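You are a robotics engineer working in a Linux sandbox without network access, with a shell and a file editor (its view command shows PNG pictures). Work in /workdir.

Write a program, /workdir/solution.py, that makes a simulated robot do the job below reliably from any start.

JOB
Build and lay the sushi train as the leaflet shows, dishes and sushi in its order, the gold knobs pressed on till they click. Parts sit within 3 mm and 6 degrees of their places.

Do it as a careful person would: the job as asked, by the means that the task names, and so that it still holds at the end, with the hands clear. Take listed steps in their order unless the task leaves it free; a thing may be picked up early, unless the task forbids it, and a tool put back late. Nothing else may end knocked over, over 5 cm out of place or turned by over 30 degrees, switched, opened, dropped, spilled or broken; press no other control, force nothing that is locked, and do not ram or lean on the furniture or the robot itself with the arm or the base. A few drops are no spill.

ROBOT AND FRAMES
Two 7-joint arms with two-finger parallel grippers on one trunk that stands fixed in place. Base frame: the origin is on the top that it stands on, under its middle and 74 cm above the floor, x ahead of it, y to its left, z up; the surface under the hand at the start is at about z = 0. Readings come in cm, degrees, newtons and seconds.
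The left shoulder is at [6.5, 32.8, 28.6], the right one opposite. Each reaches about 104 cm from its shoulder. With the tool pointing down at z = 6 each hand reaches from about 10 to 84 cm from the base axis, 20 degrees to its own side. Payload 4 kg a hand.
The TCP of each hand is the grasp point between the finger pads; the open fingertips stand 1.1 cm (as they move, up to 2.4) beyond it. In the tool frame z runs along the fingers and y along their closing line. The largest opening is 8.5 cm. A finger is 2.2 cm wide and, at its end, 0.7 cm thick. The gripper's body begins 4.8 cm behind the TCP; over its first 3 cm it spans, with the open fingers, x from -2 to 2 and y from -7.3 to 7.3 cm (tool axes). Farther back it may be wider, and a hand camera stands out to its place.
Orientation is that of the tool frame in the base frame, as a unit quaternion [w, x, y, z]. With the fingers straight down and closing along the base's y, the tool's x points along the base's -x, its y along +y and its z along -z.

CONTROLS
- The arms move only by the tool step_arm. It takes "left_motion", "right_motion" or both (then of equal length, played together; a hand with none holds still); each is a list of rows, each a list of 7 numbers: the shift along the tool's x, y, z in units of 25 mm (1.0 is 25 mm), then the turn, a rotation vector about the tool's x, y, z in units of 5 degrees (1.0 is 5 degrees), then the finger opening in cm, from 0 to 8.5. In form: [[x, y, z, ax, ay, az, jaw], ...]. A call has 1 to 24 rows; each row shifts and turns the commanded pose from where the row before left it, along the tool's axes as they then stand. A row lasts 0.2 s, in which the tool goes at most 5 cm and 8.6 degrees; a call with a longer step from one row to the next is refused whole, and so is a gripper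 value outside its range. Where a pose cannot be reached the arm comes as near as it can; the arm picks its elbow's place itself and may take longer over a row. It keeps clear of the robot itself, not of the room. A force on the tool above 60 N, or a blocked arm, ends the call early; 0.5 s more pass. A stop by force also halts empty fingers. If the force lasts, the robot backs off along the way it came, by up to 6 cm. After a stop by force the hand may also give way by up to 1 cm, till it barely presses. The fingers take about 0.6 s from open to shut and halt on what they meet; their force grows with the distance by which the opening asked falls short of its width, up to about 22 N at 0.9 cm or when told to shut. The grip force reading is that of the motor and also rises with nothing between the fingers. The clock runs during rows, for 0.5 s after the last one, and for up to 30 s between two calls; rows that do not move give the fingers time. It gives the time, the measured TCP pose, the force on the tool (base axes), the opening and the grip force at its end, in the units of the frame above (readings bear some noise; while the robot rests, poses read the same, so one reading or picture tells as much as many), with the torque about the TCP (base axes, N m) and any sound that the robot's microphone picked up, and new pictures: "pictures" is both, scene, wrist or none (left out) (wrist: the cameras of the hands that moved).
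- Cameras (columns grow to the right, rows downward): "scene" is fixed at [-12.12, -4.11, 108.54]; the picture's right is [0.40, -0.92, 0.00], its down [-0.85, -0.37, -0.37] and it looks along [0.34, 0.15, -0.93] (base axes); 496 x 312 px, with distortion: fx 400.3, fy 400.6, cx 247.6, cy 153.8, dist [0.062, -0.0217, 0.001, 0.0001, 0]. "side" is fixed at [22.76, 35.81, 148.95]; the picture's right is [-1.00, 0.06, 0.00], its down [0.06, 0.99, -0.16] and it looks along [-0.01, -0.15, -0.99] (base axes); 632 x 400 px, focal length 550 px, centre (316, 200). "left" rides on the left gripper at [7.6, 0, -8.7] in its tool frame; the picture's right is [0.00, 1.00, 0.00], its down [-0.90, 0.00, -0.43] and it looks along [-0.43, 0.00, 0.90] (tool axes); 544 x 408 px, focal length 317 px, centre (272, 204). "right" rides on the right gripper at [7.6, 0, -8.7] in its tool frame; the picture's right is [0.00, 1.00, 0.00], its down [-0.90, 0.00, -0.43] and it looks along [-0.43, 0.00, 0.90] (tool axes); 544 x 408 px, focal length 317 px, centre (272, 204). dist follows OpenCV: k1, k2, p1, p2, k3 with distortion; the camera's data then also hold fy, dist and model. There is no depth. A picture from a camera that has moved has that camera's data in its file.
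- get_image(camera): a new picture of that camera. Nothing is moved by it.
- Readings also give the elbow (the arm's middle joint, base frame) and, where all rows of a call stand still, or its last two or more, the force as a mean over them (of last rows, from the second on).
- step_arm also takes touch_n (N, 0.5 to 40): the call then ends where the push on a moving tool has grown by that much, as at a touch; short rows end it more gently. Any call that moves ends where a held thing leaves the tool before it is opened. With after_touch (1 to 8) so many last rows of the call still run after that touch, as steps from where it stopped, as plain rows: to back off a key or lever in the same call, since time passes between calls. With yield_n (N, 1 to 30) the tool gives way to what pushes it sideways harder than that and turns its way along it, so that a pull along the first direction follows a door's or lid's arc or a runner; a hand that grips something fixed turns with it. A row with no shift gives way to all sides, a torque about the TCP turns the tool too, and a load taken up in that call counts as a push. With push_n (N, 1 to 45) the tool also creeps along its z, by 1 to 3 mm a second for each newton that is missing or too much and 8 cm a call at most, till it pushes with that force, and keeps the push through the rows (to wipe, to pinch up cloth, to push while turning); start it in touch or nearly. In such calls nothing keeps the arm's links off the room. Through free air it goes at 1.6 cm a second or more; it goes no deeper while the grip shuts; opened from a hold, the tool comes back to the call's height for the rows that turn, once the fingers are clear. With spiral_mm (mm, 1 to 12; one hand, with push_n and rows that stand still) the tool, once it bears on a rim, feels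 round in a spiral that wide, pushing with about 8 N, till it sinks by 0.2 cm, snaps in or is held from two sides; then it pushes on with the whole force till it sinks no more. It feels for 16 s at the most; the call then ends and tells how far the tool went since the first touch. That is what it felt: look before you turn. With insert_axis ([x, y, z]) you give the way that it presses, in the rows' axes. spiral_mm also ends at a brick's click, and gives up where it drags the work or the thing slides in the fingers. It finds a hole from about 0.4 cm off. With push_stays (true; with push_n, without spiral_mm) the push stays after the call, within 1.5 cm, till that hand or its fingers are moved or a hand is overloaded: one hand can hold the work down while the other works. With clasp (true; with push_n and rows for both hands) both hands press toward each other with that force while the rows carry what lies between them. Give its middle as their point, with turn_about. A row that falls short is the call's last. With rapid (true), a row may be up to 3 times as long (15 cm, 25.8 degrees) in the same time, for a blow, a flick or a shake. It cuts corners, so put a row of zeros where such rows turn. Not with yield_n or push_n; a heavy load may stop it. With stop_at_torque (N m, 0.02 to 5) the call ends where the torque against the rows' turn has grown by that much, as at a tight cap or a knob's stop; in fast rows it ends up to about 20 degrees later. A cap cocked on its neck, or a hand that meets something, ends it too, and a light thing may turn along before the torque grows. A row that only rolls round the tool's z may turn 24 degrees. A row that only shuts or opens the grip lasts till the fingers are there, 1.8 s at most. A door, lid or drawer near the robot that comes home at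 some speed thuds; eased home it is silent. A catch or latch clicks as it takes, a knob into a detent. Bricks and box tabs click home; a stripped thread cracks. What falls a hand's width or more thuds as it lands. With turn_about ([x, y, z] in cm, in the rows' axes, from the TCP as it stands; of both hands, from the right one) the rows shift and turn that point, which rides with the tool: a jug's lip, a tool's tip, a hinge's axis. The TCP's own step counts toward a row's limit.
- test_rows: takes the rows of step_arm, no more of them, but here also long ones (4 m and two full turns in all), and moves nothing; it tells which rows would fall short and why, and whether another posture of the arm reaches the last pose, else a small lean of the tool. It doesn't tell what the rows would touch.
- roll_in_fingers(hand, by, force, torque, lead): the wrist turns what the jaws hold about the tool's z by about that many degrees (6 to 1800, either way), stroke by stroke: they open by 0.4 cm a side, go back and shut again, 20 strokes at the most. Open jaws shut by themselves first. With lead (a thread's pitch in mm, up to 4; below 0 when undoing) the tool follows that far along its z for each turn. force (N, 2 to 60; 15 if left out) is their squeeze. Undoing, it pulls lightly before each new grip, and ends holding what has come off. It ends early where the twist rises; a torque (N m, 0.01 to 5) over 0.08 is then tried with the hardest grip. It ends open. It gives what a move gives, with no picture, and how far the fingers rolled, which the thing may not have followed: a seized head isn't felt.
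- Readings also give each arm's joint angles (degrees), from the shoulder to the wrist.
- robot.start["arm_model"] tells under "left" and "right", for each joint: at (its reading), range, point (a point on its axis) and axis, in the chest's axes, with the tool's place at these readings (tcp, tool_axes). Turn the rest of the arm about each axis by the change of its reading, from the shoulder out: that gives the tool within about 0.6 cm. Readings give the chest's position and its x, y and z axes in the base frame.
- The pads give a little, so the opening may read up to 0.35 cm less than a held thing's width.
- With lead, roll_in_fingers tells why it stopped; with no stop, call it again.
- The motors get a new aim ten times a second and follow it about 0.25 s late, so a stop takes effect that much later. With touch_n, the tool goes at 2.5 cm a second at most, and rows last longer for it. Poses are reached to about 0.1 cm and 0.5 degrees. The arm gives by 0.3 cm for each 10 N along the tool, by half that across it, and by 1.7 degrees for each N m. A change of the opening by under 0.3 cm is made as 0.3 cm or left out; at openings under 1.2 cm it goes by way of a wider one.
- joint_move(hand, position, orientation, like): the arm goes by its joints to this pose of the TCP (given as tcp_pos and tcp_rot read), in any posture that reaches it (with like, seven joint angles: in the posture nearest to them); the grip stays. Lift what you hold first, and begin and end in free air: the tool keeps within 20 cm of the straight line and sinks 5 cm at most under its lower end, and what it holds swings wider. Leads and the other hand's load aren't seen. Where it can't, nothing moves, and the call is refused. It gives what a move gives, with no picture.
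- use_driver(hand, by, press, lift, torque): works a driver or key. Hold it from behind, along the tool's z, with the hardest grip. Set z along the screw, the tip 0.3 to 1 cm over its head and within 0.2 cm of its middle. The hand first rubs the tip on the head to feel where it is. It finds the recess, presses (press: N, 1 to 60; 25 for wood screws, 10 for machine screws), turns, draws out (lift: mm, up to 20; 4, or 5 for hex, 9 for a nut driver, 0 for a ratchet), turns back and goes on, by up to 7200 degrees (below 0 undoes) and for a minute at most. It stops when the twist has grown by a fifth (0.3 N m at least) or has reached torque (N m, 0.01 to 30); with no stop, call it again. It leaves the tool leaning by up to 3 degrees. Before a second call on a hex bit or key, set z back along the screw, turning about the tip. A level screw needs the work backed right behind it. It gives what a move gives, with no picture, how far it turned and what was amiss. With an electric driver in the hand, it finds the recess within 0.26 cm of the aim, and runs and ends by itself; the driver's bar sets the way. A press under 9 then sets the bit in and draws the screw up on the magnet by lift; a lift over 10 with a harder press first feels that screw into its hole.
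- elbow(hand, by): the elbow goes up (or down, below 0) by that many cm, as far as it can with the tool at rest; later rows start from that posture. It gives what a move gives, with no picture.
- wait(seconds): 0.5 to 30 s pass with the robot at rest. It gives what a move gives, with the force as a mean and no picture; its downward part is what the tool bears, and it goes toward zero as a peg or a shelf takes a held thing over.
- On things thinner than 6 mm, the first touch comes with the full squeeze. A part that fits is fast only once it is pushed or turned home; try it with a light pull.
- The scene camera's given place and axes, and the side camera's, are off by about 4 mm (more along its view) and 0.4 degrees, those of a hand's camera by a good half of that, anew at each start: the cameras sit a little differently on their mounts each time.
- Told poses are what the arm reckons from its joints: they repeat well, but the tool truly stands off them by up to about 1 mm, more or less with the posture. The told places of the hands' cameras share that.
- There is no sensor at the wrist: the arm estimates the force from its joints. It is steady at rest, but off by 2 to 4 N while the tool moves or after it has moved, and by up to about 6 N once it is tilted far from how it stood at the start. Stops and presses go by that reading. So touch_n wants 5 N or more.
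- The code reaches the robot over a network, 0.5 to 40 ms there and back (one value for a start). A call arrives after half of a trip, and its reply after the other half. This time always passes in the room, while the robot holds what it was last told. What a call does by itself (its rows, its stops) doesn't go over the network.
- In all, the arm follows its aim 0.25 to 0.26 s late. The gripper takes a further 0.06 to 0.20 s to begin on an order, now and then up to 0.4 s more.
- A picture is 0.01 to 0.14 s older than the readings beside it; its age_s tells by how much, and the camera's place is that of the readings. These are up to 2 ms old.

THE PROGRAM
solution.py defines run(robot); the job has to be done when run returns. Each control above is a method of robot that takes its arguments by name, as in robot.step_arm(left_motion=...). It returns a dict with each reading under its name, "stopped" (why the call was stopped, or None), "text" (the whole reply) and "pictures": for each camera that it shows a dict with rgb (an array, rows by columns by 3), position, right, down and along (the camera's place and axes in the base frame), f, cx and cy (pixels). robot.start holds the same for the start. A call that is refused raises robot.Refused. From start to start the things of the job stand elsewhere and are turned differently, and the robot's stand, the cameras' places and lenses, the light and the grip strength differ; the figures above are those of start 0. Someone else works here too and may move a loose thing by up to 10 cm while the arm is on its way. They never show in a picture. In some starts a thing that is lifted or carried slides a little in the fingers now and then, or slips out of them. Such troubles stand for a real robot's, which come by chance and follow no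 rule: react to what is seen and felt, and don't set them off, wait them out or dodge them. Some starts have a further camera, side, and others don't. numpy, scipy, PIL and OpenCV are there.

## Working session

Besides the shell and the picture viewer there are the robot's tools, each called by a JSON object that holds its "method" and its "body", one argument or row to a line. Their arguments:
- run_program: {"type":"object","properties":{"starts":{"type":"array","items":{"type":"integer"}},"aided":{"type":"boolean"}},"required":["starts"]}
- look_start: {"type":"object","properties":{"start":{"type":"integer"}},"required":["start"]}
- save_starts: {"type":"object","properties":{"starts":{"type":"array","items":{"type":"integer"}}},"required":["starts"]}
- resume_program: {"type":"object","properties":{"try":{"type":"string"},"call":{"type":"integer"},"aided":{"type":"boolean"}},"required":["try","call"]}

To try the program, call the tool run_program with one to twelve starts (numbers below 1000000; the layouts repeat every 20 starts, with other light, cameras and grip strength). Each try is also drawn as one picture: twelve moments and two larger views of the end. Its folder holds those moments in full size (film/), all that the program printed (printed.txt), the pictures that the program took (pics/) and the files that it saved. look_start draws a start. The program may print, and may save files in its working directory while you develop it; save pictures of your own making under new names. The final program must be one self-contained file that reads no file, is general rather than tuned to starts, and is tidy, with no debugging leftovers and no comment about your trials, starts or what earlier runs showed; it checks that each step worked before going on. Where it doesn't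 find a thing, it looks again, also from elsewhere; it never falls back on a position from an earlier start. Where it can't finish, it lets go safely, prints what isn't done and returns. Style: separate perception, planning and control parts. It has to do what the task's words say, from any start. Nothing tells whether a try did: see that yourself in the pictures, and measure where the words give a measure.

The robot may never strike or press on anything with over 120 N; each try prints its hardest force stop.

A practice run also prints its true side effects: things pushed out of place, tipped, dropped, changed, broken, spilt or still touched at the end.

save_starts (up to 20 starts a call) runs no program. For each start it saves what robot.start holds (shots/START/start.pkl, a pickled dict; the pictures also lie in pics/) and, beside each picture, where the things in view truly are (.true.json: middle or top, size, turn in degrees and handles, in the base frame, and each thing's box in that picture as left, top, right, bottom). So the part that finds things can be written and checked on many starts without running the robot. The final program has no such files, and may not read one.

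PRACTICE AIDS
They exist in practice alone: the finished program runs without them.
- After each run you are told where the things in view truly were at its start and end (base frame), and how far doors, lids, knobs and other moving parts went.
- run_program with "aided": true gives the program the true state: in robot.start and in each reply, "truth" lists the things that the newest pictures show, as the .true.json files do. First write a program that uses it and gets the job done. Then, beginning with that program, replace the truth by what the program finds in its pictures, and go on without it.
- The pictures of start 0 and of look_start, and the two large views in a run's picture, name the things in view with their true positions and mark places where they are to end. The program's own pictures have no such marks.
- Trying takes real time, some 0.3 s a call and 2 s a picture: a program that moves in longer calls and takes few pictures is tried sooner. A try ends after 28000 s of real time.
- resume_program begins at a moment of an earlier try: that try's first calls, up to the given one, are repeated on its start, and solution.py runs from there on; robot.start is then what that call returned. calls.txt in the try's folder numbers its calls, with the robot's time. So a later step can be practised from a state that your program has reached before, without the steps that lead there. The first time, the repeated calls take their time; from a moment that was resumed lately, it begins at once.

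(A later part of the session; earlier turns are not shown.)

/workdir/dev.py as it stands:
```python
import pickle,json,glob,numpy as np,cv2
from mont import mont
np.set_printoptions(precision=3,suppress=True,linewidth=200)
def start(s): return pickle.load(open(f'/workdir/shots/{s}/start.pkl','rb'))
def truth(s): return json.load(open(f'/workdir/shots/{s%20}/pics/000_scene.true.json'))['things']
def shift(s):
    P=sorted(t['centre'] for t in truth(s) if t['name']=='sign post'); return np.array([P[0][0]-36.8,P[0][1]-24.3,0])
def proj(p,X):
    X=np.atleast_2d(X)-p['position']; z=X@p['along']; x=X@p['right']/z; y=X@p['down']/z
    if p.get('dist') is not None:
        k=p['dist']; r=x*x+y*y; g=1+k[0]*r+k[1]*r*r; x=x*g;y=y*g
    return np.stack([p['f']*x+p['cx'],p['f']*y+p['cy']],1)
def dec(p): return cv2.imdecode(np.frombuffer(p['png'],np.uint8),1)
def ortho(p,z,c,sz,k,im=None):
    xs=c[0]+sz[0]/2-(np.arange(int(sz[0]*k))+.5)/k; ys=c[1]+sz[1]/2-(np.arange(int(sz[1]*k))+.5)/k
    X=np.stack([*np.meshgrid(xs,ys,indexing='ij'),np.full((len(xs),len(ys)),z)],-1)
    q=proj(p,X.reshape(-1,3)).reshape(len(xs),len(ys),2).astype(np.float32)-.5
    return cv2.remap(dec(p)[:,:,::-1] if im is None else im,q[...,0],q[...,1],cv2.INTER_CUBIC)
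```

```bash
cd /workdir && cat src/30_site_model.py src/20_robot_model.py; grep -h '! ' runs/0[12]*/events.txt runs/030*/events.txt | grep -v snap | cut -c1-150 | head -30
```

```text
# ======================================================================================
# Models: the work place (in the frame of the green board) and the belt base (in its own)
# ======================================================================================

BOARD_HALF, BOARD_TOP = np.array([15.0, 39.0]), 1.7
SEARCH_HALF = np.array([29.0, 52.0])
BASE_RADIUS, BASE_HALF_LENGTH = 7.4, 7.5
DECK_TOP, BELT_TOP, SEAT_TOP, SOCKET_TOP = 5.7, 6.22, 6.5, 7.5
BELT_RADIUS, POST_Y = 5.2, 7.8
SLATS, SLAT_PHASE = 62, 0.005
HOLDERS = ((3.0, 28.3), (3.0, 34.5))
PEGS = ((-3.6, 28.3), (-3.6, 34.5), (10.5, 19.8), (10.5, 35.3))
SEATS = ((0.0, 12.7), (-5.2, 6.0), (-5.2, 0.0), (-5.2, -6.0), (0.0, -12.7))
LEAFLET_SIZE, LEAFLET_SLOPE = (29.7, 42.0), 60.0

TABLE = box(shift(0, 0, -5), 100, 150, 5)
BOARD = box(shift(0, 0, BOARD_TOP / 2), *BOARD_HALF, BOARD_TOP / 2)
LABEL = box(shift(-13.5, 31, BOARD_TOP), 1.3, 6.1, 0.01)
WALLS = [box(shift(0, -79, 50), 100, 10, 100), box(shift(52, 0, 50), 10, 150, 100),
         box(shift(36, 0, 109.5), 30, 150, 50)]
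BOARD_FITTINGS = ([cylinder(x, y, 1.05, BOARD_TOP, 3.6) for x, y in HOLDERS]
                  + [cylinder(x, y, 0.45, BOARD_TOP, 3.1) for x, y in PEGS]
                  + [box(shift(0, y, 2.7), 2.5, 0.55, 1) for y in (-15.5, 15.5)]
                  + [box(shift(x, 0, 2.7), 0.55, 2.5, 1) for x in (-8, 8)])
BASE_SOLIDS = ([cylinder(0, 0, BASE_RADIUS, BOARD_TOP, DECK_TOP, BASE_HALF_LENGTH)]
               + [box(shift(x, 0, 5.95), 1.65, 11.5, 0.28) for x in (-BELT_RADIUS, BELT_RADIUS)]
               + [box(shift(0, y, 5.95), 4.5, 2.0, 0.28) for y in (-12.4, 12.4)]
               + [cylinder(0, y, 1.0, DECK_TOP, SOCKET_TOP) for y in (-POST_Y, POST_Y)]
               + [cylinder(x, y, 1.6, BELT_TOP, SEAT_TOP) for x, y in SEATS]
               + [cylinder(0, 0, 1.42, DECK_TOP, 6.1)])


def leaflet_solid(foot):
    """The leaflet and its stand, from the pose of the middle of its lower edge."""
    height, width = LEAFLET_SIZE
    return box(foot @ turn('y', -LEAFLET_SLOPE) @ shift(height / 2, 0, -5), height / 2, width / 2, 5)
# ======================================================================================
# Models: the robot
# ======================================================================================

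HANDS = ('left', 'right')
SIDE = {'left': 1, 'right': -1}
UPPER_ARM, FOREARM, WRIST_TO_TCP, LIMB_RADIUS = 42.08, 31.43, 30.95, 5.0
JOINT_LOW = np.array([-170, -120, -170, 12, -168, -112, -167])
JOINT_HIGH = np.array([170, 120, 170, 142.5, 168, 112, 167])
DOWN = turn('y', 180)
OPEN = 8.5
PAD_HALF_WIDTH, PAD_LENGTH, PAD_THICKNESS, PAD_CORNER = 1.09, 3.73, 0.65, 0.48
CAMERA_MOUNT = shift(7.56, 0, -8.65) @ turn('y', -25.5) @ turn('z', 90)
TRUNK = [cylinder(0, 0, 6.0, 0, 11), box(shift(-2.5, 0, 10), 10.5, 3.4, 2.5),
         box(shift(-13, 0, 60) @ turn('y', -15), 3.5, 3.5, 52)]
MOUNTS = [cylinder(6, 33, 6.0, 0, 33), cylinder(6, -33, 6.0, 0, 33)]


def other(hand):
    return HANDS[1 - HANDS.index(hand)]


def shoulder(hand):
    return np.array([6.0, 33.0 * SIDE[hand], 28.59])


def fingertip(opening):
    """How far the fingertips stand beyond the TCP."""
    return np.sqrt(5.75 ** 2 - (opening / 2 - 0.55) ** 2) - 3.3


@lru_cache(maxsize=None)
def finger_spheres(opening):
    """Rows of x, y, z and radius that cover the fingers and their links, in the tool frame."""
    tip, inner = fingertip(opening), opening / 2
    rows = [(x, inner + y, tip, 0.0) for x in (-1.1, 0, 1.1) for y in (0, 0.7)]
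    rows += [(x, inner + 0.35, tip - z, 0.36) for x in (-0.75, 0, 0.75) for z in (0.37, 1.0, 1.7, 2.4, 3.2)]
    rows += [(0, inner + 0.7, tip - z, 0.65) for z in (1.7, 2.6, 3.5)]
    rows += [(x, inner + y, tip - z, 0.8) for x in (-1.15, 0, 1.15) for y, z in ((0.8, 4.45), (2.5, 5.1))]
    knuckle = np.array([5.5 + 0.085 * opening, -6.35 - 0.28 * opening])
    rows += [(x, y, z, 1.1) for x in (-0.9, 0.9) for y, z in (knuckle, (knuckle + [inner + 2.5, tip - 5.1]) / 2)]
    rows += [(x, (inner + 2.6) / 2, (tip - 12.2) / 2, 0.7) for x in (-1.3, 0, 1.3)]
    rows = np.array(rows)
    return np.vstack([rows, rows * [1, -1, 1, 1]])


def finger_solids(opening):
    """Boxes round the pads and the links behind them, as far as the hand's camera sees those."""
    tip, inner = fingertip(opening), opening / 2
    return [box(shift(0, s * (inner + y), tip - z), *half) for s in (-1, 1) for y, z, half in (
        (0.35, 1.87, (1.1, 0.36, 1.87)), (0.9, 2.6, (0.75, 0.4, 1.5)), (2.0, 5.3, (1.9, 2.3, 1.6)))]


HAND_BODY = np.array(
    [(x, y, -8.3, 2.0) for x in (-1.3, 1.3) for y in (-2.3, 0, 2.3)]
    + [(0, 0, -11.5, 4.0)] + [(0, 0, z, 4.7) for z in (-16, -20, -24, -28, -31)]
    + [(8.1 + x, y, -9.8 + x * 0.48, 1.55) for x in (-0.9, 0.9) for y in (-1, 1)]
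    + [(5.8, 0, -12.2, 1.6)] + [(6, y, -18, 2.6) for y in (-2.3, 0, 2.3)])


def hand_spheres(opening):
    return np.vstack([finger_spheres(round(float(opening), 1)), HAND_BODY])


def forward_kinematics(hand, joints):
    """Elbow, wrist and tool pose for joint angles (... x 7)."""
    q = np.moveaxis(np.asarray(joints, float), -1, 0)
    s = SIDE[hand]
    elbow = shift(*shoulder(hand)) @ turn('z', -s * q[0]) @ turn('y', q[1]) @ shift(z=UPPER_ARM)
    wrist = elbow @ turn('z', s * q[2]) @ turn('y', q[3]) @ shift(z=FOREARM)
    tool = wrist @ turn('z', s * q[4]) @ turn('y', q[5]) @ turn('z', s * q[6] + 180) @ shift(z=WRIST_TO_TCP)
    return origin(elbow), origin(wrist), tool


def zyz_angles(rotation, sign):
    middle = sign * np.arccos(np.clip(rotation[..., 2, 2], -1, 1))
    first = np.arctan2(sign * rotation[..., 1, 2], sign * rotation[..., 0, 2])
    last = np.arctan2(sign * rotation[..., 2, 1], -sign * rotation[..., 2, 0])
    return np.degrees([first, middle, last])


def inverse_kinematics(hand, tool, swivel):
    """Joint angles for tool pose(s), the elbow swung from its highest place by swivel; NaN if out of reach."""
    s = SIDE[hand]
    span = apply(tool, [0, 0, -WRIST_TO_TCP]) - shoulder(hand)
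    length = np.linalg.norm(span, axis=-1, keepdims=True)
    cosine = (length[..., 0] ** 2 - UPPER_ARM ** 2 - FOREARM ** 2) / (2 * UPPER_ARM * FOREARM)
    bend = np.degrees(np.arccos(np.clip(cosine, -0.999, 0.999)))
    line = span / length
    up = unit(EZ - line[..., 2:] * line)
    along = np.clip((length ** 2 + UPPER_ARM ** 2 - FOREARM ** 2) / (2 * length), -UPPER_ARM + 1, UPPER_ARM - 1e-3)
    angle = np.radians(swivel + 0.01)[..., None]
    elbow = along * line + np.sqrt(UPPER_ARM ** 2 - along ** 2) * (
        np.cos(angle) * up + np.sin(angle) * np.cross(line, up))
    z_axis = unit(elbow)
    y_axis = unit(np.cross(z_axis, span - elbow))
    upper = np.stack([np.cross(y_axis, z_axis), y_axis, z_axis], -1)
    a = zyz_angles(upper, np.where(upper[..., 2, 0] <= 0, 1, -1))
    lower = upper @ turn('y', bend)[..., :3, :3]
    b = zyz_angles(np.swapaxes(lower, -1, -2) @ (tool @ turn('z', 180))[..., :3, :3], 1)
    joints = np.stack(np.broadcast_arrays(-s * a[0], a[1], s * a[2], bend, s * b[0], b[1], s * b[2]), -1)
    joints[((joints < JOINT_LOW) | (joints > JOINT_HIGH)).any(-1)] = np.nan
    return joints


def limb_centres(hand, elbow, wrist):
    """Centres of spheres that cover the upper arm and the forearm."""
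    steps = np.array([0.25, 0.45, 0.65, 0.85, 1.0])[:, None]
    elbow, wrist = elbow[..., None, :], wrist[..., None, :]
    return np.concatenate([shoulder(hand) + steps * (elbow - shoulder(hand)),
                           elbow + steps[:-1] * (wrist - elbow)], -2)


def folding_gap(hand, elbow, tool):
    """The gap between a hand and its own upper arm and mount."""
    spheres = hand_spheres(OPEN)
    spheres = spheres[spheres[:, 3] > 1]
    centres, upper = apply(tool, spheres[:, :3]), (elbow - shoulder(hand))[..., None, :]
    offsets = centres - shoulder(hand)
    along = np.clip((offsets * upper).sum(-1, keepdims=True) / UPPER_ARM ** 2, 0, 1)
    gaps = np.linalg.norm(offsets - along * upper, axis=-1) - LIMB_RADIUS - spheres[:, 3]
    return np.minimum(gaps.min(-1), clearance(MOUNTS, centres, spheres[:, 3], 8.0))


def rod(start, end, radius):
    """A cylinder that holds the capsule between two points."""
    axis = unit(end - start)
    across = unit(np.cross(axis, EX if abs(axis[0]) < 0.9 else EY))
    pose = shift(*(start + end) / 2)
    pose[:3, :3] = np.stack([across, np.cross(axis, across), axis], 1)
    return Solid(pose, np.array([0, 0, np.linalg.norm(end - start) / 2 + radius]), radius)


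def arm_solids(hand, joints):
    """Solids round an arm and its hand, the upper arm first."""
    elbow, wrist, tool = forward_kinematics(hand, joints)
    return [rod(shoulder(hand), elbow, 5.5), rod(elbow, wrist, 5.5), rod(wrist, apply(tool, [0, 0, -12]), 5.0),
            box(tool @ shift(0, 0, -4), 2.2, 7.3, 6.5), box(tool @ shift(6, 0, -14), 4.6, 4.5, 6.5)]
 807.3    ! step_arm stopped in row 6 (right hand): the held thing left the tool; the commanded pose is now the measured one None
 763.5    ! step_arm stopped in row 1 (right hand): the held thing left the tool; the commanded pose is now the measured one None
   1.1    ! step_arm stopped in row 3 (left hand): the arm was blocked; the commanded pose is now the measured one None
 900.5    ! joint_move stopped (right hand): the arm was blocked (upper arm on something outside); the commanded pose is now the measured one None
 902.2    ! joint_move stopped (right hand): the arm was blocked; the commanded pose is now the measured one None
 904.0    ! step_arm stopped in row 2 (right hand): the held thing left the tool; the commanded pose is now the measured one None
 261.1    ! joint_move stopped (left hand): the held thing left the tool; the commanded pose is now the measured one None
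   1.1    ! step_arm stopped in row 3 (left hand): the force on the tool passed its limit at 60 N (the readings are from after the stop); the commande
   2.1    ! step_arm stopped in row 3 (right hand): the arm was blocked; the commanded pose is now the measured one None
```

```bash
cd /workdir && grep -l '^   [12]\.1    ! ' runs/*/events.txt; ls runs/030_start33/film | head -20; python3 - <<'E'
import cv2,numpy as np
I=[cv2.imread(f'runs/030_start33/pics/{n}.png') for n in ('000_side','000_scene','001_scene','002_scene')]
I=[cv2.resize(i,(632,400)) for i in I]
cv2.imwrite('v/m.png',np.vstack([np.hstack(I[:2]),np.hstack(I[2:])]))
E
cat runs/030_start33/pics/001_scene.json | head -30
```

```text
runs/014_start31/events.txt
runs/030_start33/events.txt
00_0s.png
01_35s.png
02_84s.png
03_139s.png
04_216s.png
05_303s.png
06_417s.png
07_574s.png
08_755s.png
09_938s.png
10_1098s.png
11_1261s.png
{"position": [15.64, 87.82, 111.18], "right": [-0.9945, -0.1051, 0.0], "down": [-0.0827, 0.7826, -0.617], "along": [0.0648, -0.6136, -0.787], "f": 416.3, "cx": 247.6, "cy": 153.8, "fy": 416.7, "dist": [0.062, -0.0217, 0.001, 0.0001, 0], "model": "radial", "age_s": 0.081}
```

View /workdir/v/m.png

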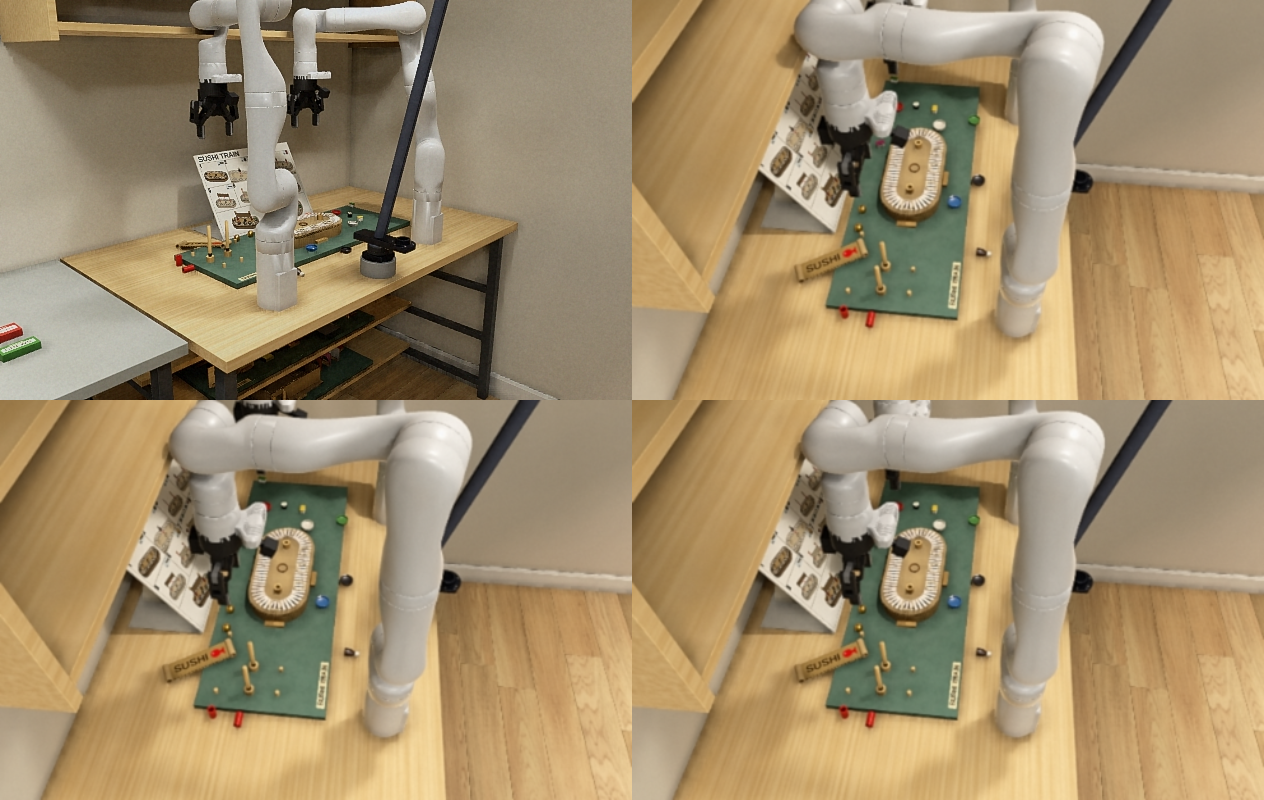

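```bash
cd /workdir && cat src/50_finding.py src/35_part_model.py
```

```text
# ======================================================================================
# Perception: finding the parts
# ======================================================================================

Match = namedtuple('Match', 'pose quality merit area')
Match.__doc__ = """quality: near 1 where all that is seen of a part looks like it, below 0 where it is not there;
merit: the evidence summed over its pixels, less a share for an unlikely pose; area: the number of those pixels."""

FOUND = 0.2
RANDOM = np.random.default_rng(0)
FLAT, LEANING = np.array([1, 1, 0, 0, 0, 1.0]), np.array([1, 1, 0, 1, 1, 1.0])


def merit(match):
    return match.merit


class Judge:
    """Scores poses of one part, near a given place, against what some sights show."""

    def __init__(self, part, sights, scene, centre, slack=2.0):
        self.part, self.scene, self.windows = part, scene, []
        space = solid_corners(box(shift(*centre), *[part.radius + slack] * 2, min(part.radius, 5.5) + 1))
        for sight in sights:
            window = sight.view.window(space)
            if window and sight.view.depth_of(centre) < 45:
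                maps, depths = sight.evidence(part.surfaces, scene.others(part), window)
                maps = np.pad([cv2.GaussianBlur(values, (0, 0), 1.0) for values in maps], ((0, 0), (1, 1), (1, 1)))
                corner = np.array([window[1].start, window[0].start])
                self.windows.append((sight.view, corner - 1, maps, np.pad(depths + 0.15, 1)))

    def scores(self, poses, skin):
        scores, areas = np.zeros((2, len(poses)))
        for view, corner, maps, depths in self.windows:
            to_camera = inverse(view.camera) @ poses
            facing = np.float32(origin(inverse(to_camera))) @ skin.facets.T - (skin.facets * skin.points).sum(1)
            front = facing.max(0) > 0
            to_camera = np.float32(to_camera[:, :3])
            x, y, z = np.moveaxis(to_camera[..., :3] @ skin.points[front].T + to_camera[..., 3:], 1, 0)
            scale = np.float32(view.focal) / np.maximum(z, 1)
            columns, rows = (np.clip(across * scale + np.float32(middle), 0, size - 1).astype(np.int32)
                             for across, middle, size in zip((x, y), view.centre - corner, depths.shape[::-1]))
            cells = rows * depths.shape[1] + columns
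            pixels = np.maximum(facing[:, front], 0) * scale ** 3 * (z < depths.take(cells))
            scores += (pixels * maps.take(cells + skin.surfaces[front] * depths.size)).sum(1) / view.focal
            areas += pixels.sum(1) / view.focal
        points = apply(poses, self.part.hull[::2])
        sunken = (self.scene.level(points, 0.25 if skin is self.part.fine else 0.55) > points[..., 2] + 0.3).mean(1)
        return scores / SURE - 2 * sunken * areas, areas

    def match(self, pose):
        (score,), (area,) = self.scores(pose[None], self.part.fine)
        tilt, steepest = tilt_of(pose), 85 if self.part.kind.name == 'dish' else 110
        oddness = 0.03 * (tilt > 1) + 0.05 * (tilt > steepest)
        if not self.rests_flat(pose):
            oddness += 0.15 if self.slant(pose) < min(17, 33 / self.part.radius) else 0.03
        elif self.scene.level(origin(pose), -0.3) < apply(pose, self.part.hull)[:, 2].min() - 1:
            oddness += 0.15
        return Match(pose, score / (area + 120), score - oddness * area, area)

    def slant(self, pose):
        """By how much the pose(s) differ from a way to rest on something level."""
        rests = spin(self.part.kind.rests)
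        if self.part.kind.period:
            return np.degrees(np.arccos(np.minimum(np.abs(pose[..., 2, :3] @ rests[:, 2, :3].T).max(-1), 1)))
        return np.abs(tilt_of(pose)[..., None] - tilt_of(rests)).min(-1)

    def rests_flat(self, pose):
        return self.slant(pose) < 0.01

    def settled(self, poses):
        """The poses let down onto what lies beneath them."""
        points = apply(poses, self.part.hull)
        return raised(poses, (self.scene.level(points, 0.1) - points[..., 2]).max(-1))

    def refine(self, pose, spread, skin, rounds=7, settle=False, axes=shift(), stiffness=0.0):
        """The best match near a pose, by the cross-entropy method.

        spread: how far to search in shifts along, and turns about, the axes; stiffness: the share of the
        best possible score that a change by the whole spread costs.
        """
        spread, axes = np.array(spread, float), moved_to(axes, 0)

        def posed(changes):
            changes = changes * spread
            turned = axes @ spin(changes[:, 3:]) @ axes.T @ moved_to(pose, 0)
            poses = moved_to(turned, origin(pose) + apply(axes, changes[:, :3]))
            return self.settled(poses) if settle else poses

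        mean, covariance = np.zeros(6), np.eye(6)
        for _ in range(rounds):
            noise = RANDOM.normal(size=(12 + 4 * np.count_nonzero(spread), 6)) @ np.linalg.cholesky(covariance).T
            changes = (mean + np.vstack([noise, -noise])) * (spread != 0)
            scores, areas = self.scores(posed(changes), skin)
            costs = stiffness * areas.max() * (changes ** 2).sum(1) - scores
            best = changes[np.argsort(costs)[:len(changes) // 5]]
            covariance = 0.3 * covariance + 0.7 * (best - mean).T @ (best - mean) / len(best) + 1e-6 * np.eye(6)
            mean = best.mean(0)
        return self.match(posed(mean[None])[0])

    def spread(self, reach, angle):
        return np.array([reach] * 3 + [angle * min(1, 3 / self.part.radius)] * 3)

    def grown_from(self, poses, tries=2):
        """The matches that grow from the best of these resting poses; beside an edge the part may also lean."""
        scores = self.scores(poses, self.part.rough)[0]
        starts = [np.where(group, scores, -np.inf).argmax() for group in (tilt_of(poses) < 1, self.rests_flat(poses))]
        for _ in range(tries):
            starts.append(scores.argmax())
            differences = np.abs(poses - poses[starts[-1]])
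            scores[(differences[:, :3, 2].max(1) < 0.7) & (differences[:, :3, 3].max(1) < 1.2)] = -np.inf
        matches = [self.refine(poses[k], self.spread(0.4, 15) * FLAT, self.part.rough, 5) for k in set(starts)]
        match = max(matches, key=merit)
        if self.scene.near_step(self.part, match.pose) and match.quality > -0.3:
            matches.append(self.leaning(match.pose))
        return matches

    def leaning(self, pose):
        """The best match near a pose if the part may be tilted; a dish can come to rest at any tilt."""
        turns = moved_to(pose, 0)[None]
        if self.part.kind.name == 'dish':
            tilt, heading = np.array(list(product(range(0, 81, 16), range(0, 360, 30)))).T
            turns = turn('z', heading) @ turn('y', tilt)
        elif self.part.radius > 3:
            slopes = np.outer((-7, 0, 7), np.cross(EZ, pose[:3, 0 if self.part.kind is SIGN else 2]))
            turns = spin(slopes) @ turns
        places = origin(pose) + np.vstack([np.zeros(3), circle(0.6, 0, 6)])
        poses = self.settled(np.concatenate([moved_to(turns, place) for place in places]))
        scores, matches = self.scores(poses, self.part.rough)[0], []
        for _ in range(3):
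            start = poses[scores.argmax()]
            matches.append(self.refine(start, self.spread(0.3, 12) * LEANING, self.part.rough, settle=True))
            scores -= 1e6 * (poses[:, :3, 2] @ start[:3, 2] > 0.85) * np.exp(-distance(poses, start) / 4)
        return max(matches, key=merit)

    def polished(self, pose):
        """The exact match near a pose that is about right."""
        if self.rests_flat(pose):
            return self.refine(pose, self.spread(0.12, 5) * FLAT, self.part.fine, 6)
        return self.refine(pose, self.spread(0.1, 4), self.part.fine, 8, stiffness=0.002)

    def tracked(self, pose):
        """The exact match of a part whose tilt is known."""
        free = [1, 1, not self.rests_flat(pose), 0, 0, self.part.kind.period > 0 or tilt_of(pose) > 1]
        return self.refine(pose, self.spread(0.14, 4) * free, self.part.fine, 7, stiffness=0.001)


def levelled(kind, pose):
    """The same pose of a part, but with a round one turned about its axis so that its y is level."""
    if kind.period:
        return pose
    tilt = tilt_of(pose)
    axis = -pose[:3, 2] if kind.flips and tilt > 135 else pose[:3, 2]
    heading = heading_of(axis) if tilt % 180 > 1e-3 else 0.0
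    return moved_to(turn('z', heading) @ turn('y', np.degrees(np.arccos(np.clip(axis[2], -1, 1)))), origin(pose))


def resting_poses(part, scene, view, pixel, mark):
    """The ways in which a part may rest, so that a point of it shows at a pixel; a long one may slope over an edge."""
    headings = np.arange(0, 360, 20 if part.radius < 3 else 4)
    found = []
    for rest, slope in product(part.kind.rests, (0,) if part.radius < 3 else (0, -8, 8)):
        turns = turn('z', headings if part.kind.period or np.linalg.norm(rest) % 180 else headings[:1])
        turns = turns @ turn('y', slope) @ spin(rest)
        offsets, drop = apply(turns, mark), apply(turns[0], part.hull)[:, 2].min()
        for level in (0.0, BOARD_TOP, DECK_TOP, BELT_TOP):
            poses = moved_to(turns, view.on_level(pixel, level - drop + offsets[:, 2]) - offsets)
            if slope:
                low, high = scene.level(apply(poses, np.outer((1, -1), spin(rest)[0, :3]) * slope * part.radius / 9)).T
                found.append(poses[(low == level) & (high > level)])
            else:
                borne = (scene.level(origin(poses)[:, None] + circle(0.7, 0, 8)) == level).any(1)
                found.append(poses[borne & (scene.level(origin(poses), 0.6) <= level)])
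    return np.concatenate(found)


def sightings(part, sights, scene, count=5):
    """Sets of resting poses, one for each spot of the sights where one of the part's marks may be seen."""
    found = []
    for mark, paint, size in part.kind.marks:
        spots, kept = [], []
        for sight in sights:
            (values,), _ = sight.evidence([paint], scene.others(part))
            width = int(size * sight.view.focal / (sight.view.camera[2, 3] - 2)) | 1
            values = cv2.GaussianBlur(cv2.blur(values, (width, width)), (0, 0), 1 + width / 6)
            rows, columns = np.nonzero((values == cv2.dilate(values, np.ones((width + 8,) * 2))) & (values > 0.1 * SURE))
            spots += [(value, sight.view, pixel) for pixel, value in zip(np.c_[columns, rows] + 0.5, values[rows, columns])]
        for _, view, pixel in sorted(spots, key=lambda spot: -spot[0]):
            place = view.on_level(pixel, 2.5)
            if (len(kept) < count and (np.abs(apply(inverse(scene.board), place)[:2]) < SEARCH_HALF).all()
                    and all(np.linalg.norm(place - earlier) > 1.5 for earlier in kept)):
                kept.append(place)
                found.append(resting_poses(part, scene, view, pixel, mark))
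    return [poses for poses in found if len(poses)]


def overlap(part, pose, other, other_pose):
    return clearance(placed(pose, part.kind.solids), apply(other_pose, other.rough.points), 0.0, 2.0) < 1.0


def find_part(part, sights, scene):
    """The best match for a part anywhere in the sights, or None; posts are looked for in their holders first."""
    for x, y in HOLDERS if part.kind is POST else ():
        pose = scene.board @ shift(x, y, BOARD_TOP + POST.height / 2)
        if all(distance(pose, other.pose) > 1 for other in scene.others(part)):
            match = Judge(part, sights, scene, origin(pose)).refine(pose, FLAT * 0.15, part.rough, 4)
            if match.quality > FOUND:
                return match
    matches = []
    for poses in sightings(part, sights, scene):
        places = origin(poses)
        centre = (places.min(0) + places.max(0)) / 2
        judge = Judge(part, sights, scene, centre, 1.5 + np.abs(places - centre).max())
        matches.append(max(judge.grown_from(poses), key=merit))
    rivals = [[other for other in matches if overlap(part, match.pose, part, other.pose)] for match in matches]
    return max((max(group, key=merit) for group in rivals), key=lambda match: match.quality, default=None)


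def find_parts(parts, sights, scene, least=FOUND):
    """Give poses to the parts that the sights show; of rivals for a spot, the one that explains most wins."""
    matches = {part: find_part(part, sights, scene) for part in parts}
    while True:
        seen = [part for part, match in matches.items() if match and match.quality > least]
        if not seen:
            return
        clearest = max(seen, key=lambda part: matches[part].quality)
        chosen = max((part for part in seen if overlap(clearest, matches[clearest].pose, part, matches[part].pose)),
                     key=lambda part: matches[part].merit)
        chosen.pose, chosen.inspected = levelled(chosen.kind, matches.pop(chosen).pose), False
        for part, match in matches.items():
            if match and overlap(chosen, chosen.pose, part, match.pose):
                matches[part] = find_part(part, sights, scene)


def inspect_part(part, sights, scene):
    """The exact match of a part at about the place where it is believed to be, however it may lie there."""
    judge, view = Judge(part, sights, scene, origin(part.pose), 3.0), sights[-1].view
    groups = [resting_poses(part, scene, view, view.project(origin(part.pose)), np.zeros(3))]
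    groups += sightings(part, sights, scene, 3) if part.radius > 3 else []
    groups = [poses[distance(poses, part.pose) < 3] for poses in groups]
    matches = sorted((match for poses in groups if len(poses) for match in judge.grown_from(poses, 3)), key=merit)
    return max(map(judge.polished, [part.pose] + [match.pose for match in matches[-4:]]), key=merit)
# ======================================================================================
# Models: the parts. A part's frame lies at its middle, z up, x along its length.
# ======================================================================================

Skin = namedtuple('Skin', 'points facets surfaces')
Skin.__doc__ = """Points on a part's hull, the outward area vector of each and the number of its surface."""
Grip = namedtuple('Grip', 'frame width azimuths depths')
Grip.__doc__ = """A point between the pads, the turns about its z at which the pads may close along its y,
and how far it may lie behind the fingertips."""
Kind = namedtuple('Kind', 'name height lofts solids grips squeeze period flips rests marks')
Kind.__doc__ = """squeeze: by how much the jaws are asked to fall short of its width (0: it is soft); period: the turn
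about z that leaves it the same (0: any); flips: either end may be up; rests: the ways in which it can lie;
marks: the place, paint and size of spots by which it is noticed."""

ROUND = circle(1, 0, 24)[:, :2]
OBLONG = np.array([(1, -0.8), (1, 0.8), (0.9, 1), (-0.9, 1), (-1, 0.8), (-1, -0.8), (-0.9, -1), (0.9, -1)])
ALL_ROUND = tuple(range(0, 360, 15))
EMPHASIS = {'cap': 3, 'ink card': 2, 'black ink card': 1.5}
UPRIGHT, ON_SIDE, ON_END, UPSIDE_DOWN = (0, 0, 0), (90, 0, 0), (0, 90, 0), (180, 0, 0)


def loft(section, rows, place=shift()):
    """Rings of a section, from rows of size (or two half sizes), height and the paint up to that ring."""
    rings = [apply(place, np.c_[section * size, np.full(len(section), height)]) for size, height, _ in rows]
    return tuple((lower, upper, row[2]) for lower, upper, row in zip(rings, rings[1:], rows[1:]))


def upright_solid(radius, height):
    return [cylinder(0, 0, radius, -height / 2, height / 2)]


def tube_loft(outer, inner, half, paint, bore, place=shift()):
    return loft(ROUND, [(0, -half, None), (inner, -half, bore), (outer, -half, paint), (outer, half, paint),
                        (inner, half, paint), (0, half, bore)], place)


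def sign_lofts():
    """Both tubes, and the panel as patches: its edges and on either face the card, the word and the fish."""
    def patch(place, left, right, low, high, paint):
        return (*(apply(place, [(left, 0, z), (right, 0, z)]) for z in (low, high)), paint)
    lofts = [band for x in (-POST_Y, POST_Y) for band in tube_loft(0.8, 0.57, 2.3, 'card table', 'ink card', shift(x))]
    for half_turn in (0, 180):
        face = turn('z', half_turn) @ shift(0, -0.25)
        lofts += [patch(face, -7, 7, low, high, 'card') for low, high in ((-2.3, -1), (1, 2.3))]
        lofts += [patch(face, left, right, -1, 1, paint) for left, right, paint in (
            (-7, -6.1, 'card'), (-6.1, 2.1, 'black ink card'), (2.1, 3.2, 'card'), (3.2, 5.2, 'red'),
            (5.2, 6.35, 'red card'), (6.35, 7, 'card'))]
        lofts.append(patch(turn('x', half_turn + 90) @ shift(0, -2.3), -7, 7, -0.25, 0.25, 'ink card'))
    return tuple(lofts)


def dish_kind(paint):
    rows = [(0, -0.65, None), (1.08, -0.65, paint), (1.79, -0.1, paint), (1.8, 0.63, paint), (1.58, 0.63, paint),
            (0, 0.63, paint)]
    return Kind('dish', 1.3, loft(ROUND, rows), upright_solid(1.8, 1.3),
                [Grip(shift(z=0.25), 3.57, ALL_ROUND, (0.5, 0.25, 0.9))], 0.6, 0, False, (UPRIGHT, UPSIDE_DOWN),
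                [((0, 0, 0), paint, 1.8)])


def nigiri_kind(paint):
    rows = [(0, -0.8, None), ((0.98, 0.54), -0.8, 'rice'), ((1.13, 0.63), 0.4, 'rice'), ((1.14, 0.63), 0.78, paint),
            (0, 0.78, paint)]
    return Kind('nigiri', 1.6, loft(OBLONG, rows), [box(shift(), 1.15, 0.65, 0.8)],
                [Grip(shift(z=0.5), 1.26, (0, 180), (0.35, 0.15)), Grip(shift(z=0.5), 2.29, (90, 270), (0.35, 0.15))],
                0.32, 180, False, (UPRIGHT, ON_SIDE, ON_END, UPSIDE_DOWN),
                [((0, 0, 0.5), paint, 0.7), ((0, 0, -0.2), 'rice', 0.8)])


FLASK = Kind('flask', 3.6,
             loft(ROUND, [(0, -1.8, None), (0.93, -1.8, 'soy'), (0.99, -1.55, 'soy'), (0.99, -0.15, 'soy'),
                          (0.6, 0.92, 'soy'), (0.62, 1.8, 'cap'), (0, 1.8, 'cap')]),
             upright_solid(1.0, 3.6), [Grip(shift(z=-0.4), 1.97, ALL_ROUND, (0.6, 0.3))],
             0.6, 0, False, (UPRIGHT, ON_SIDE, (101, 0, 0)),
             [((0, 0, 1.4), 'cap', 0.7), ((0, 0, -0.5), 'soy', 1.0)])
POST = Kind('post', 10.8,
            loft(ROUND, [(0, -5.4, None), (0.5, -5.4, 'ink'), (0.5, -2.8, 'ink'), (0.5, 5.25, 'wood'),
                         (0.38, 5.4, 'wood'), (0, 5.4, 'wood')]),
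            upright_solid(0.5, 10.8), [Grip(shift(z=2.0), 1.0, ALL_ROUND, (1.6, 0.8, 0.3))],
            1.0, 0, False, (UPRIGHT, ON_END), [((0, 0, 5), 'wood', 0.7), ((0, 0, -3.5), 'ink', 0.6)])
SLEEVE = Kind('sleeve', 3.0, tube_loft(0.89, 0.56, 1.5, 'red', 'red ink'), upright_solid(0.9, 3.0),
              [Grip(shift(z=0.7), 1.77, ALL_ROUND, (0.6, 0.3))], 0.6, 0, True, (UPRIGHT, ON_SIDE),
              [((0, 0, 0), 'red', 1.4)])
SIGN = Kind('sign', 4.6, sign_lofts(),
            [box(shift(), 7.0, 0.3, 2.3)] + [cylinder(x, 0, 0.8, -2.3, 2.3) for x in (-POST_Y, POST_Y)],
            [Grip(shift(z=0.7), 0.49, (0, 180), (1.4,))], 0.49, 180, False, (UPRIGHT, ON_SIDE),
            [((POST_Y, 0, 2.3), 'ink', 0.7), ((-4.2, 0, 0), 'red', 1.0)])
KNOB = Kind('knob', 2.2,
            loft(ROUND, [(0, -1.1, None), (0.52, -1.1, 'gold ink'), (0.72, -1.1, 'gold'), (1.0, -0.52, 'gold'),
                         (1.0, 0.1, 'gold'), (0.84, 0.65, 'gold'), (0.55, 0.98, 'gold'), (0, 1.1, 'gold')]),
            upright_solid(1.0, 2.2), [Grip(shift(z=-0.15), 1.99, ALL_ROUND, (0.6, 0.3))],
            1.0, 0, False, (UPRIGHT, ON_SIDE), [((0, 0, 0), 'gold', 1.4)])
ROLL = Kind('roll', 1.5,
            loft(ROUND, [(0, -0.75, None), (0.86, -0.75, 'nori'), (0.86, 0.77, 'nori'), (0.79, 0.77, 'nori rice'),
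                         (0.26, 0.77, 'rice'), (0, 0.77, 'rice cucumber')]),
            upright_solid(0.9, 1.5), [Grip(shift(z=0.4), 1.7, ALL_ROUND, (0.35, 0.15))],
            0, 0, False, (UPRIGHT, ON_SIDE, UPSIDE_DOWN), [((0, 0, 0.7), 'rice', 1.0), ((0, 0, 0), 'nori', 0.9)])


def skin_of(kind, surfaces, spacing):
    """Points spread evenly over a part, about that far apart; on a large part they are sparser."""
    bands = []
    for lower, upper, paint in kind.lofts:
        if len(lower) > 2:
            lower, upper = np.vstack([lower, lower[:1]]), np.vstack([upper, upper[:1]])
        facets = np.cross(upper[1:] - lower[:-1], upper[:-1] - lower[1:]) / 2
        bands.append((lower, upper, paint, np.linalg.norm(facets, axis=1)))
    total, pieces = sum(areas.sum() for *_, areas in bands), []
    for lower, upper, paint, areas in bands:
        number = max(int(areas.sum() / spacing ** 2 * min(1, 80 / total)), 5)
        steps = np.arange(number) + 0.5
        around = np.interp(steps / number * areas.sum(), np.r_[0, areas.cumsum()], np.arange(len(areas) + 1))
        k, part, rise = around.astype(int), (around % 1)[:, None], (steps * 0.618034 % 1)[:, None]
        left, right = (lower[k + n] + rise * (upper[k + n] - lower[k + n]) for n in (0, 1))
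        upward = (1 - part) * (upper[k] - lower[k]) + part * (upper[k + 1] - lower[k + 1])
        facets = np.cross(right - left, upward)
        facets *= EMPHASIS.get(paint, 1) * areas.sum() / np.linalg.norm(facets, axis=1).sum()
        pieces.append((left + part * (right - left), facets, np.full(number, surfaces.index(paint))))
    points, facets, numbers = map(np.concatenate, zip(*pieces))
    return Skin(np.float32(points), np.float32(facets), np.int32(numbers))


class Part:
    """One part of the kit and what is known about it."""

    def __init__(self, name, kind, pose=None):
        self.name, self.kind, self.pose = name, kind, pose
        self.inspected = self.dragged = self.done = False
        self.is_food, self.regrips = kind.name in ('nigiri', 'roll'), 0
        self.surfaces = sorted({paints for *_, paints in kind.lofts})
        self.paints = ' '.join(sorted(set(' '.join(self.surfaces).split())))
        self.rough, self.fine = (skin_of(kind, self.surfaces, spacing) for spacing in (0.3, 0.1))
        rings = [ring[::1 + len(ring) // 24] for *rings, _ in kind.lofts for ring in rings]
        rods = [np.linspace(low, high, int(np.linalg.norm(high - low) * 1.5) + 2) for lower, upper, _ in kind.lofts
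                for low, high in (lower[:2], *zip(lower[::6], upper[::6])) if np.linalg.norm(high - low) > 2]
        self.hull = np.unique(np.vstack(rings + rods).round(2), axis=0)
        self.radius = np.linalg.norm(self.hull, axis=1).max()

    def solids(self):
        return [] if self.pose is None else placed(self.pose, self.kind.solids)


class Scene:
    """Where things are believed to be."""

    def __init__(self):
        self.board = self.base = self.leaflet = None
        self.parts = []

    def room(self):
        return placed(self.board, WALLS) + [leaflet_solid(self.leaflet)]

    def ground(self):
        return placed(self.board, [TABLE, BOARD])

    def fixtures(self):
        return placed(self.board, BOARD_FITTINGS) + placed(self.base, BASE_SOLIDS)

    def others(self, without=None):
        return [part for part in self.parts if part is not without and part.pose is not None]

    def things(self, without=None):
        return self.fixtures() + [solid for part in self.others(without) for solid in part.solids()]

    def level(self, points, margin=0.0):
        """The height of what a part would rest on at these points; margin shrinks the board and the base."""
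        on_board = (np.abs((points - origin(self.board)) @ self.board[:3, :2]) < BOARD_HALF - margin).all(-1)
        local = np.abs((points - origin(self.base)) @ self.base[:3, :2])
        radius = np.hypot(local[..., 0], np.maximum(local[..., 1] - BASE_HALF_LENGTH, 0))
        return np.select([np.abs(radius - BELT_RADIUS) < 1.6 - margin, radius < BASE_RADIUS - margin, on_board],
                         [BELT_TOP, DECK_TOP, BOARD_TOP], 0.0)

    def near_step(self, part, pose):
        """Whether a part in this pose could be leaning on the edge of something."""
        points = apply(pose, part.hull)
        return np.ptp(self.level((points[:, None] + circle(0.5, 0, 4)).reshape(-1, 3))) > 0
```

```bash
cd /workdir && python3 lg.py 030_start33 10 11 14 15; grep -n -B3 -A12 'slid\b\|slipped\|does not go' runs/030_start27/events.txt runs/030_start32/events.txt -h | cut -c1-150 | head -150; tail -n2 runs/030_start{27,32}/events.txt
```

```text
21- 183.4    sits left sleeve True (array([-0.09,  0.01]), np.float64(0.0)) #27 cpu16
22- 183.4 pick right sleeve left [-3.35 40.82  1.5 ] tilt 0 lean 20 open 1.6 #28
23- 197.4    got 1.7 29.6
24: 207.6    slid #30
25: 207.6 ## right sleeve: the right sleeve has slid in the fingers
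26- 216.5    lower 0.27 F [1.4, 2.4, 7.8]  
27- 219.5 pick right sleeve right [ 11.01 -19.     3.2 ] tilt 0 lean 20 open 1.6 #31
28- 245.1    got 1.7 23.9
29- 253.9    lower 0.06 F [-0.2, -0.4, 0.8]  
30- 259.7    lower 0.24 F [-1.6, -0.9, 7.7]  
31- 263.6    sits right sleeve True (array([-0.06,  0.03]), np.float64(0.0)) #34 cpu21
32- 275.6 inspect sign [13.35 31.6   4.  ] 0 #36
33- 275.6 pick sign left [13.35 31.6   4.  ] tilt 0 lean 10 open 1.6 #37
34- 288.2    got 0.48 30.6
35- 300.2    lower -0.11 F [-0.8, 0.6, 2.8]  
36- 304.7    lower 0.28 F [-0.4, 0.3, 3.5] stop 
37- 308.2    sits sign True (array([-0.02,  0.03]), np.float64(-0.2)) #40 cpu23
--
83- 679.5    lower 0.44 F [0.3, 0.2, 4.8] stop 
84- 683.5    lower 0.45 F [1.4, 1.0, 3.8] stop 
85- 687.4    lower 0.52 F [-0.4, 1.9, 4.7] stop 
86: 689.2 ## black dish: the black dish does not go into its place
87- 696.9    lower 0.46 F [0.8, 1.7, 3.9] stop 
88- 699.5 pick black dish left [ -8.99 -23.     2.35] tilt 0 lean 0 open 1.6 #78
89- 711.1    got 3.59 32.3
90- 716.9    lower 0.47 F [0.4, 1.2, 3.8] stop 
91- 720.7    lower 0.45 F [0.5, -1.8, 3.2] stop 
92- 724.3    lower 0.47 F [-1.6, 2.1, 2.4] stop 
93- 728.0    lower 0.47 F [-1.3, -0.6, 3.9] stop 
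94- 731.7    lower 0.45 F [0.7, 0.6, 2.8] stop 
95- 735.0    lower 0.59 F [1.4, -0.3, 4.2] stop 
96- 738.6    lower 0.5 F [-0.6, 1.1, 3.9] stop 
97: 740.4 ## black dish: the black dish does not go into its place
98- 747.8    lower 0.54 F [0.5, 0.0, 5.4] stop 
99- 750.4 pick black dish left [ -8.99 -23.     2.35] tilt 0 lean 0 open 1.6 #81
100- 762.0    got 3.59 31.9
101- 767.8    lower 0.62 F [0.2, -0.5, 4.5] stop 
102- 771.4    lower 0.63 F [0.2, -1.4, 3.7] stop 
103- 774.8    lower 0.58 F [1.1, -0.4, 3.7] stop 
104- 778.5    lower 0.62 F [-0.2, -0.4, 3.3] stop 
105- 782.1    lower 0.64 F [0.4, 0.6, 3.3] stop 
106- 785.5    lower 0.62 F [1.4, 0.8, 3.8] stop 
107- 789.6    lower 0.62 F [0.7, 0.0, 2.6] stop 
108: 791.4 ## black dish: the black dish does not go into its place
109- 796.4    lower 1.48 F [-0.2, -0.8, 3.1] stop 
110- 799.0 pick black dish left [ -8.99 -23.     2.35] tilt 0 lean 0 open 1.6 #84
111- 810.5    got 3.59 32.0
112- 816.3    lower 0.55 F [-0.7, 0.1, 2.9] stop 
113- 820.0    lower 0.55 F [-0.6, -0.8, 2.5] stop 
114- 823.5    lower 0.54 F [1.1, -0.4, 3.1] stop 
115- 827.2    lower 0.54 F [1.0, -0.6, 3.6] stop 
116- 830.6    lower 0.57 F [0.1, 0.2, 4.3] stop 
117- 834.4    lower 0.61 F [1.4, 1.6, 3.0] stop 
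118- 837.9    lower 0.55 F [-0.6, -1.3, 2.9] stop 
119: 839.7 ## black dish: the black dish does not go into its place
120- 847.2    lower 0.5 F [0.4, 0.0, 2.5] stop 
121- 849.8 pick black dish left [ -8.99 -23.     2.35] tilt 0 lean 0 open 1.6 #87
122- 861.4    got 3.59 32.2
123- 867.4    lower 0.53 F [-0.6, -0.8, 3.7] stop 
124- 871.0    lower 0.53 F [-1.7, -1.4, 2.4] stop 
125- 874.8    lower 0.51 F [1.1, -0.2, 4.0] stop 
126- 878.6    lower 0.53 F [-0.3, 1.6, 3.7] stop 
127- 882.4    lower 0.5 F [-0.4, 1.7, 2.9] stop 
128- 885.7    lower 0.53 F [0.5, 0.8, 4.9] stop 
129- 889.5    lower 0.49 F [-0.6, 2.0, 3.7] stop 
130: 891.3 ## black dish: the black dish does not go into its place
131- 898.9    lower 0.47 F [1.2, 0.4, 2.1] stop 
132- 901.5 pick black dish left [ -8.99 -23.     2.35] tilt 0 lean 0 open 1.6 #90
133- 912.8    got 3.59 31.3
134- 918.5    lower 0.61 F [1.4, 0.7, 4.3] stop 
135- 922.2    lower 0.59 F [-0.2, 0.4, 2.9] stop 
136- 926.0    lower 0.59 F [-0.9, 1.0, 2.9] stop 
137- 929.8    lower 0.59 F [-0.7, 1.2, 2.6] stop 
138- 933.1    lower 0.59 F [0.5, 0.2, 4.4] stop 
139- 936.8    lower 0.62 F [-1.1, 0.7, 3.0] stop 
140- 941.0    lower 0.56 F [-0.2, 1.4, 4.0] stop 
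141: 942.8 ## black dish: the black dish does not go into its place
142- 949.6    lower 0.49 F [-0.3, -0.9, 4.1] stop 
143- 952.2 pick black dish left [ -8.99 -23.     2.35] tilt 0 lean 0 open 1.6 #93
144- 963.9    got 3.59 31.7
145- 970.1    lower 0.49 F [-1.4, 2.2, 4.6] stop 
146- 973.8    lower 0.48 F [-0.2, -0.2, 3.8] stop 
147- 977.5    lower 0.47 F [-0.4, 1.8, 2.3] stop 
148- 981.5    lower 0.44 F [1.2, 0.1, 2.8] stop 
149- 984.8    sits black dish True (array([-0.03, -0.03]), np.float64(0.0)) #96 cpu56
150- 984.8 pick egg sushi right [ -4.28 -36.8    2.5 ] tilt 0 lean 0 open 1.6 #97
151-1006.1    got 1.26 11.8
152:1013.1    slid #99
153:1013.1 ## egg sushi: the egg sushi has slid in the fingers
154-1020.1    lower -0.01 F [-0.8, -2.0, -0.5]  
155-1022.8 pick egg sushi right [-11.01  21.     2.5 ] tilt 0 lean 0 open 1.6 #100
156-1032.8    got 1.26 11.7
157-1039.4    lower -0.03 F [0.2, -1.4, 0.3]  
158-1042.7    sits egg sushi True (array([-0.06, -0.06]), np.float64(0.7)) #103 cpu58
159-1042.7 pick carrot sushi right [11.67  2.86  2.5 ] tilt 0 lean 0 open 1.6 #104
160-1057.4    got 2.26 11.5
161-1069.4    lower -0.0 F [-1.0, -2.0, -0.6]  
162-1072.9    sits carrot sushi True (array([-0.08,  0.02]), np.float64(-1.7)) #107 cpu60
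163-1072.9 pick roll sushi right [  9.03 -36.47   2.45] tilt 0 lean 0 open 1.6 #108
164-1090.4    soft 1.61 1.63
165-1092.7    got 1.63 1.7
--
30- 252.3    got 4.58 18.6
31- 261.1    ! joint_move stopped (left hand): the held thing left the tool; the commanded pose is now the measured one None
32- 261.1 ## sign: the left arm did not get there: stopped (left hand): the held thing left the tool; the commanded pose is now the measured one
33: 263.4 ## sign: the sign has slipped out of the fingers
34- 263.4 search ['sign'] #38
35- 282.5 inspect sign [-12.97  37.26   2.06] 93 #40
36- 282.5 pick sign left [-12.97  37.26   2.06] tilt 93 lean 17 open 1.6 #41
37- 295.7    got 4.58 17.9
38- 328.9 handed over
39- 328.9 ## trying another posture, as the right arm did not get there: joint_move was refused: it found no way there; nothing moved
40- 342.4    lower 0.32 F [-0.6, 0.0, 0.6] stop 
41- 345.3 pick sign right [-9. 21.  4.] tilt 0 lean 0 open 1.6 #45
42- 355.2    got 0.49 28.4
43- 363.9    lower 0.08 F [-0.3, 0.0, 1.0]  
44- 368.6    lower 0.29 F [-1.5, -1.8, 4.9]  
45- 372.6    sits sign True (array([ 0.09, -0.03]), np.float64(0.2)) #48 cpu23
==> runs/030_start27/events.txt <==
1194.5 ## the sushi train is built and laid
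1194.5 end 315 MB 122 shots

==> runs/030_start32/events.txt <==
 944.0 ## the sushi train is built and laid
 944.0 end 324 MB 114 shots
```

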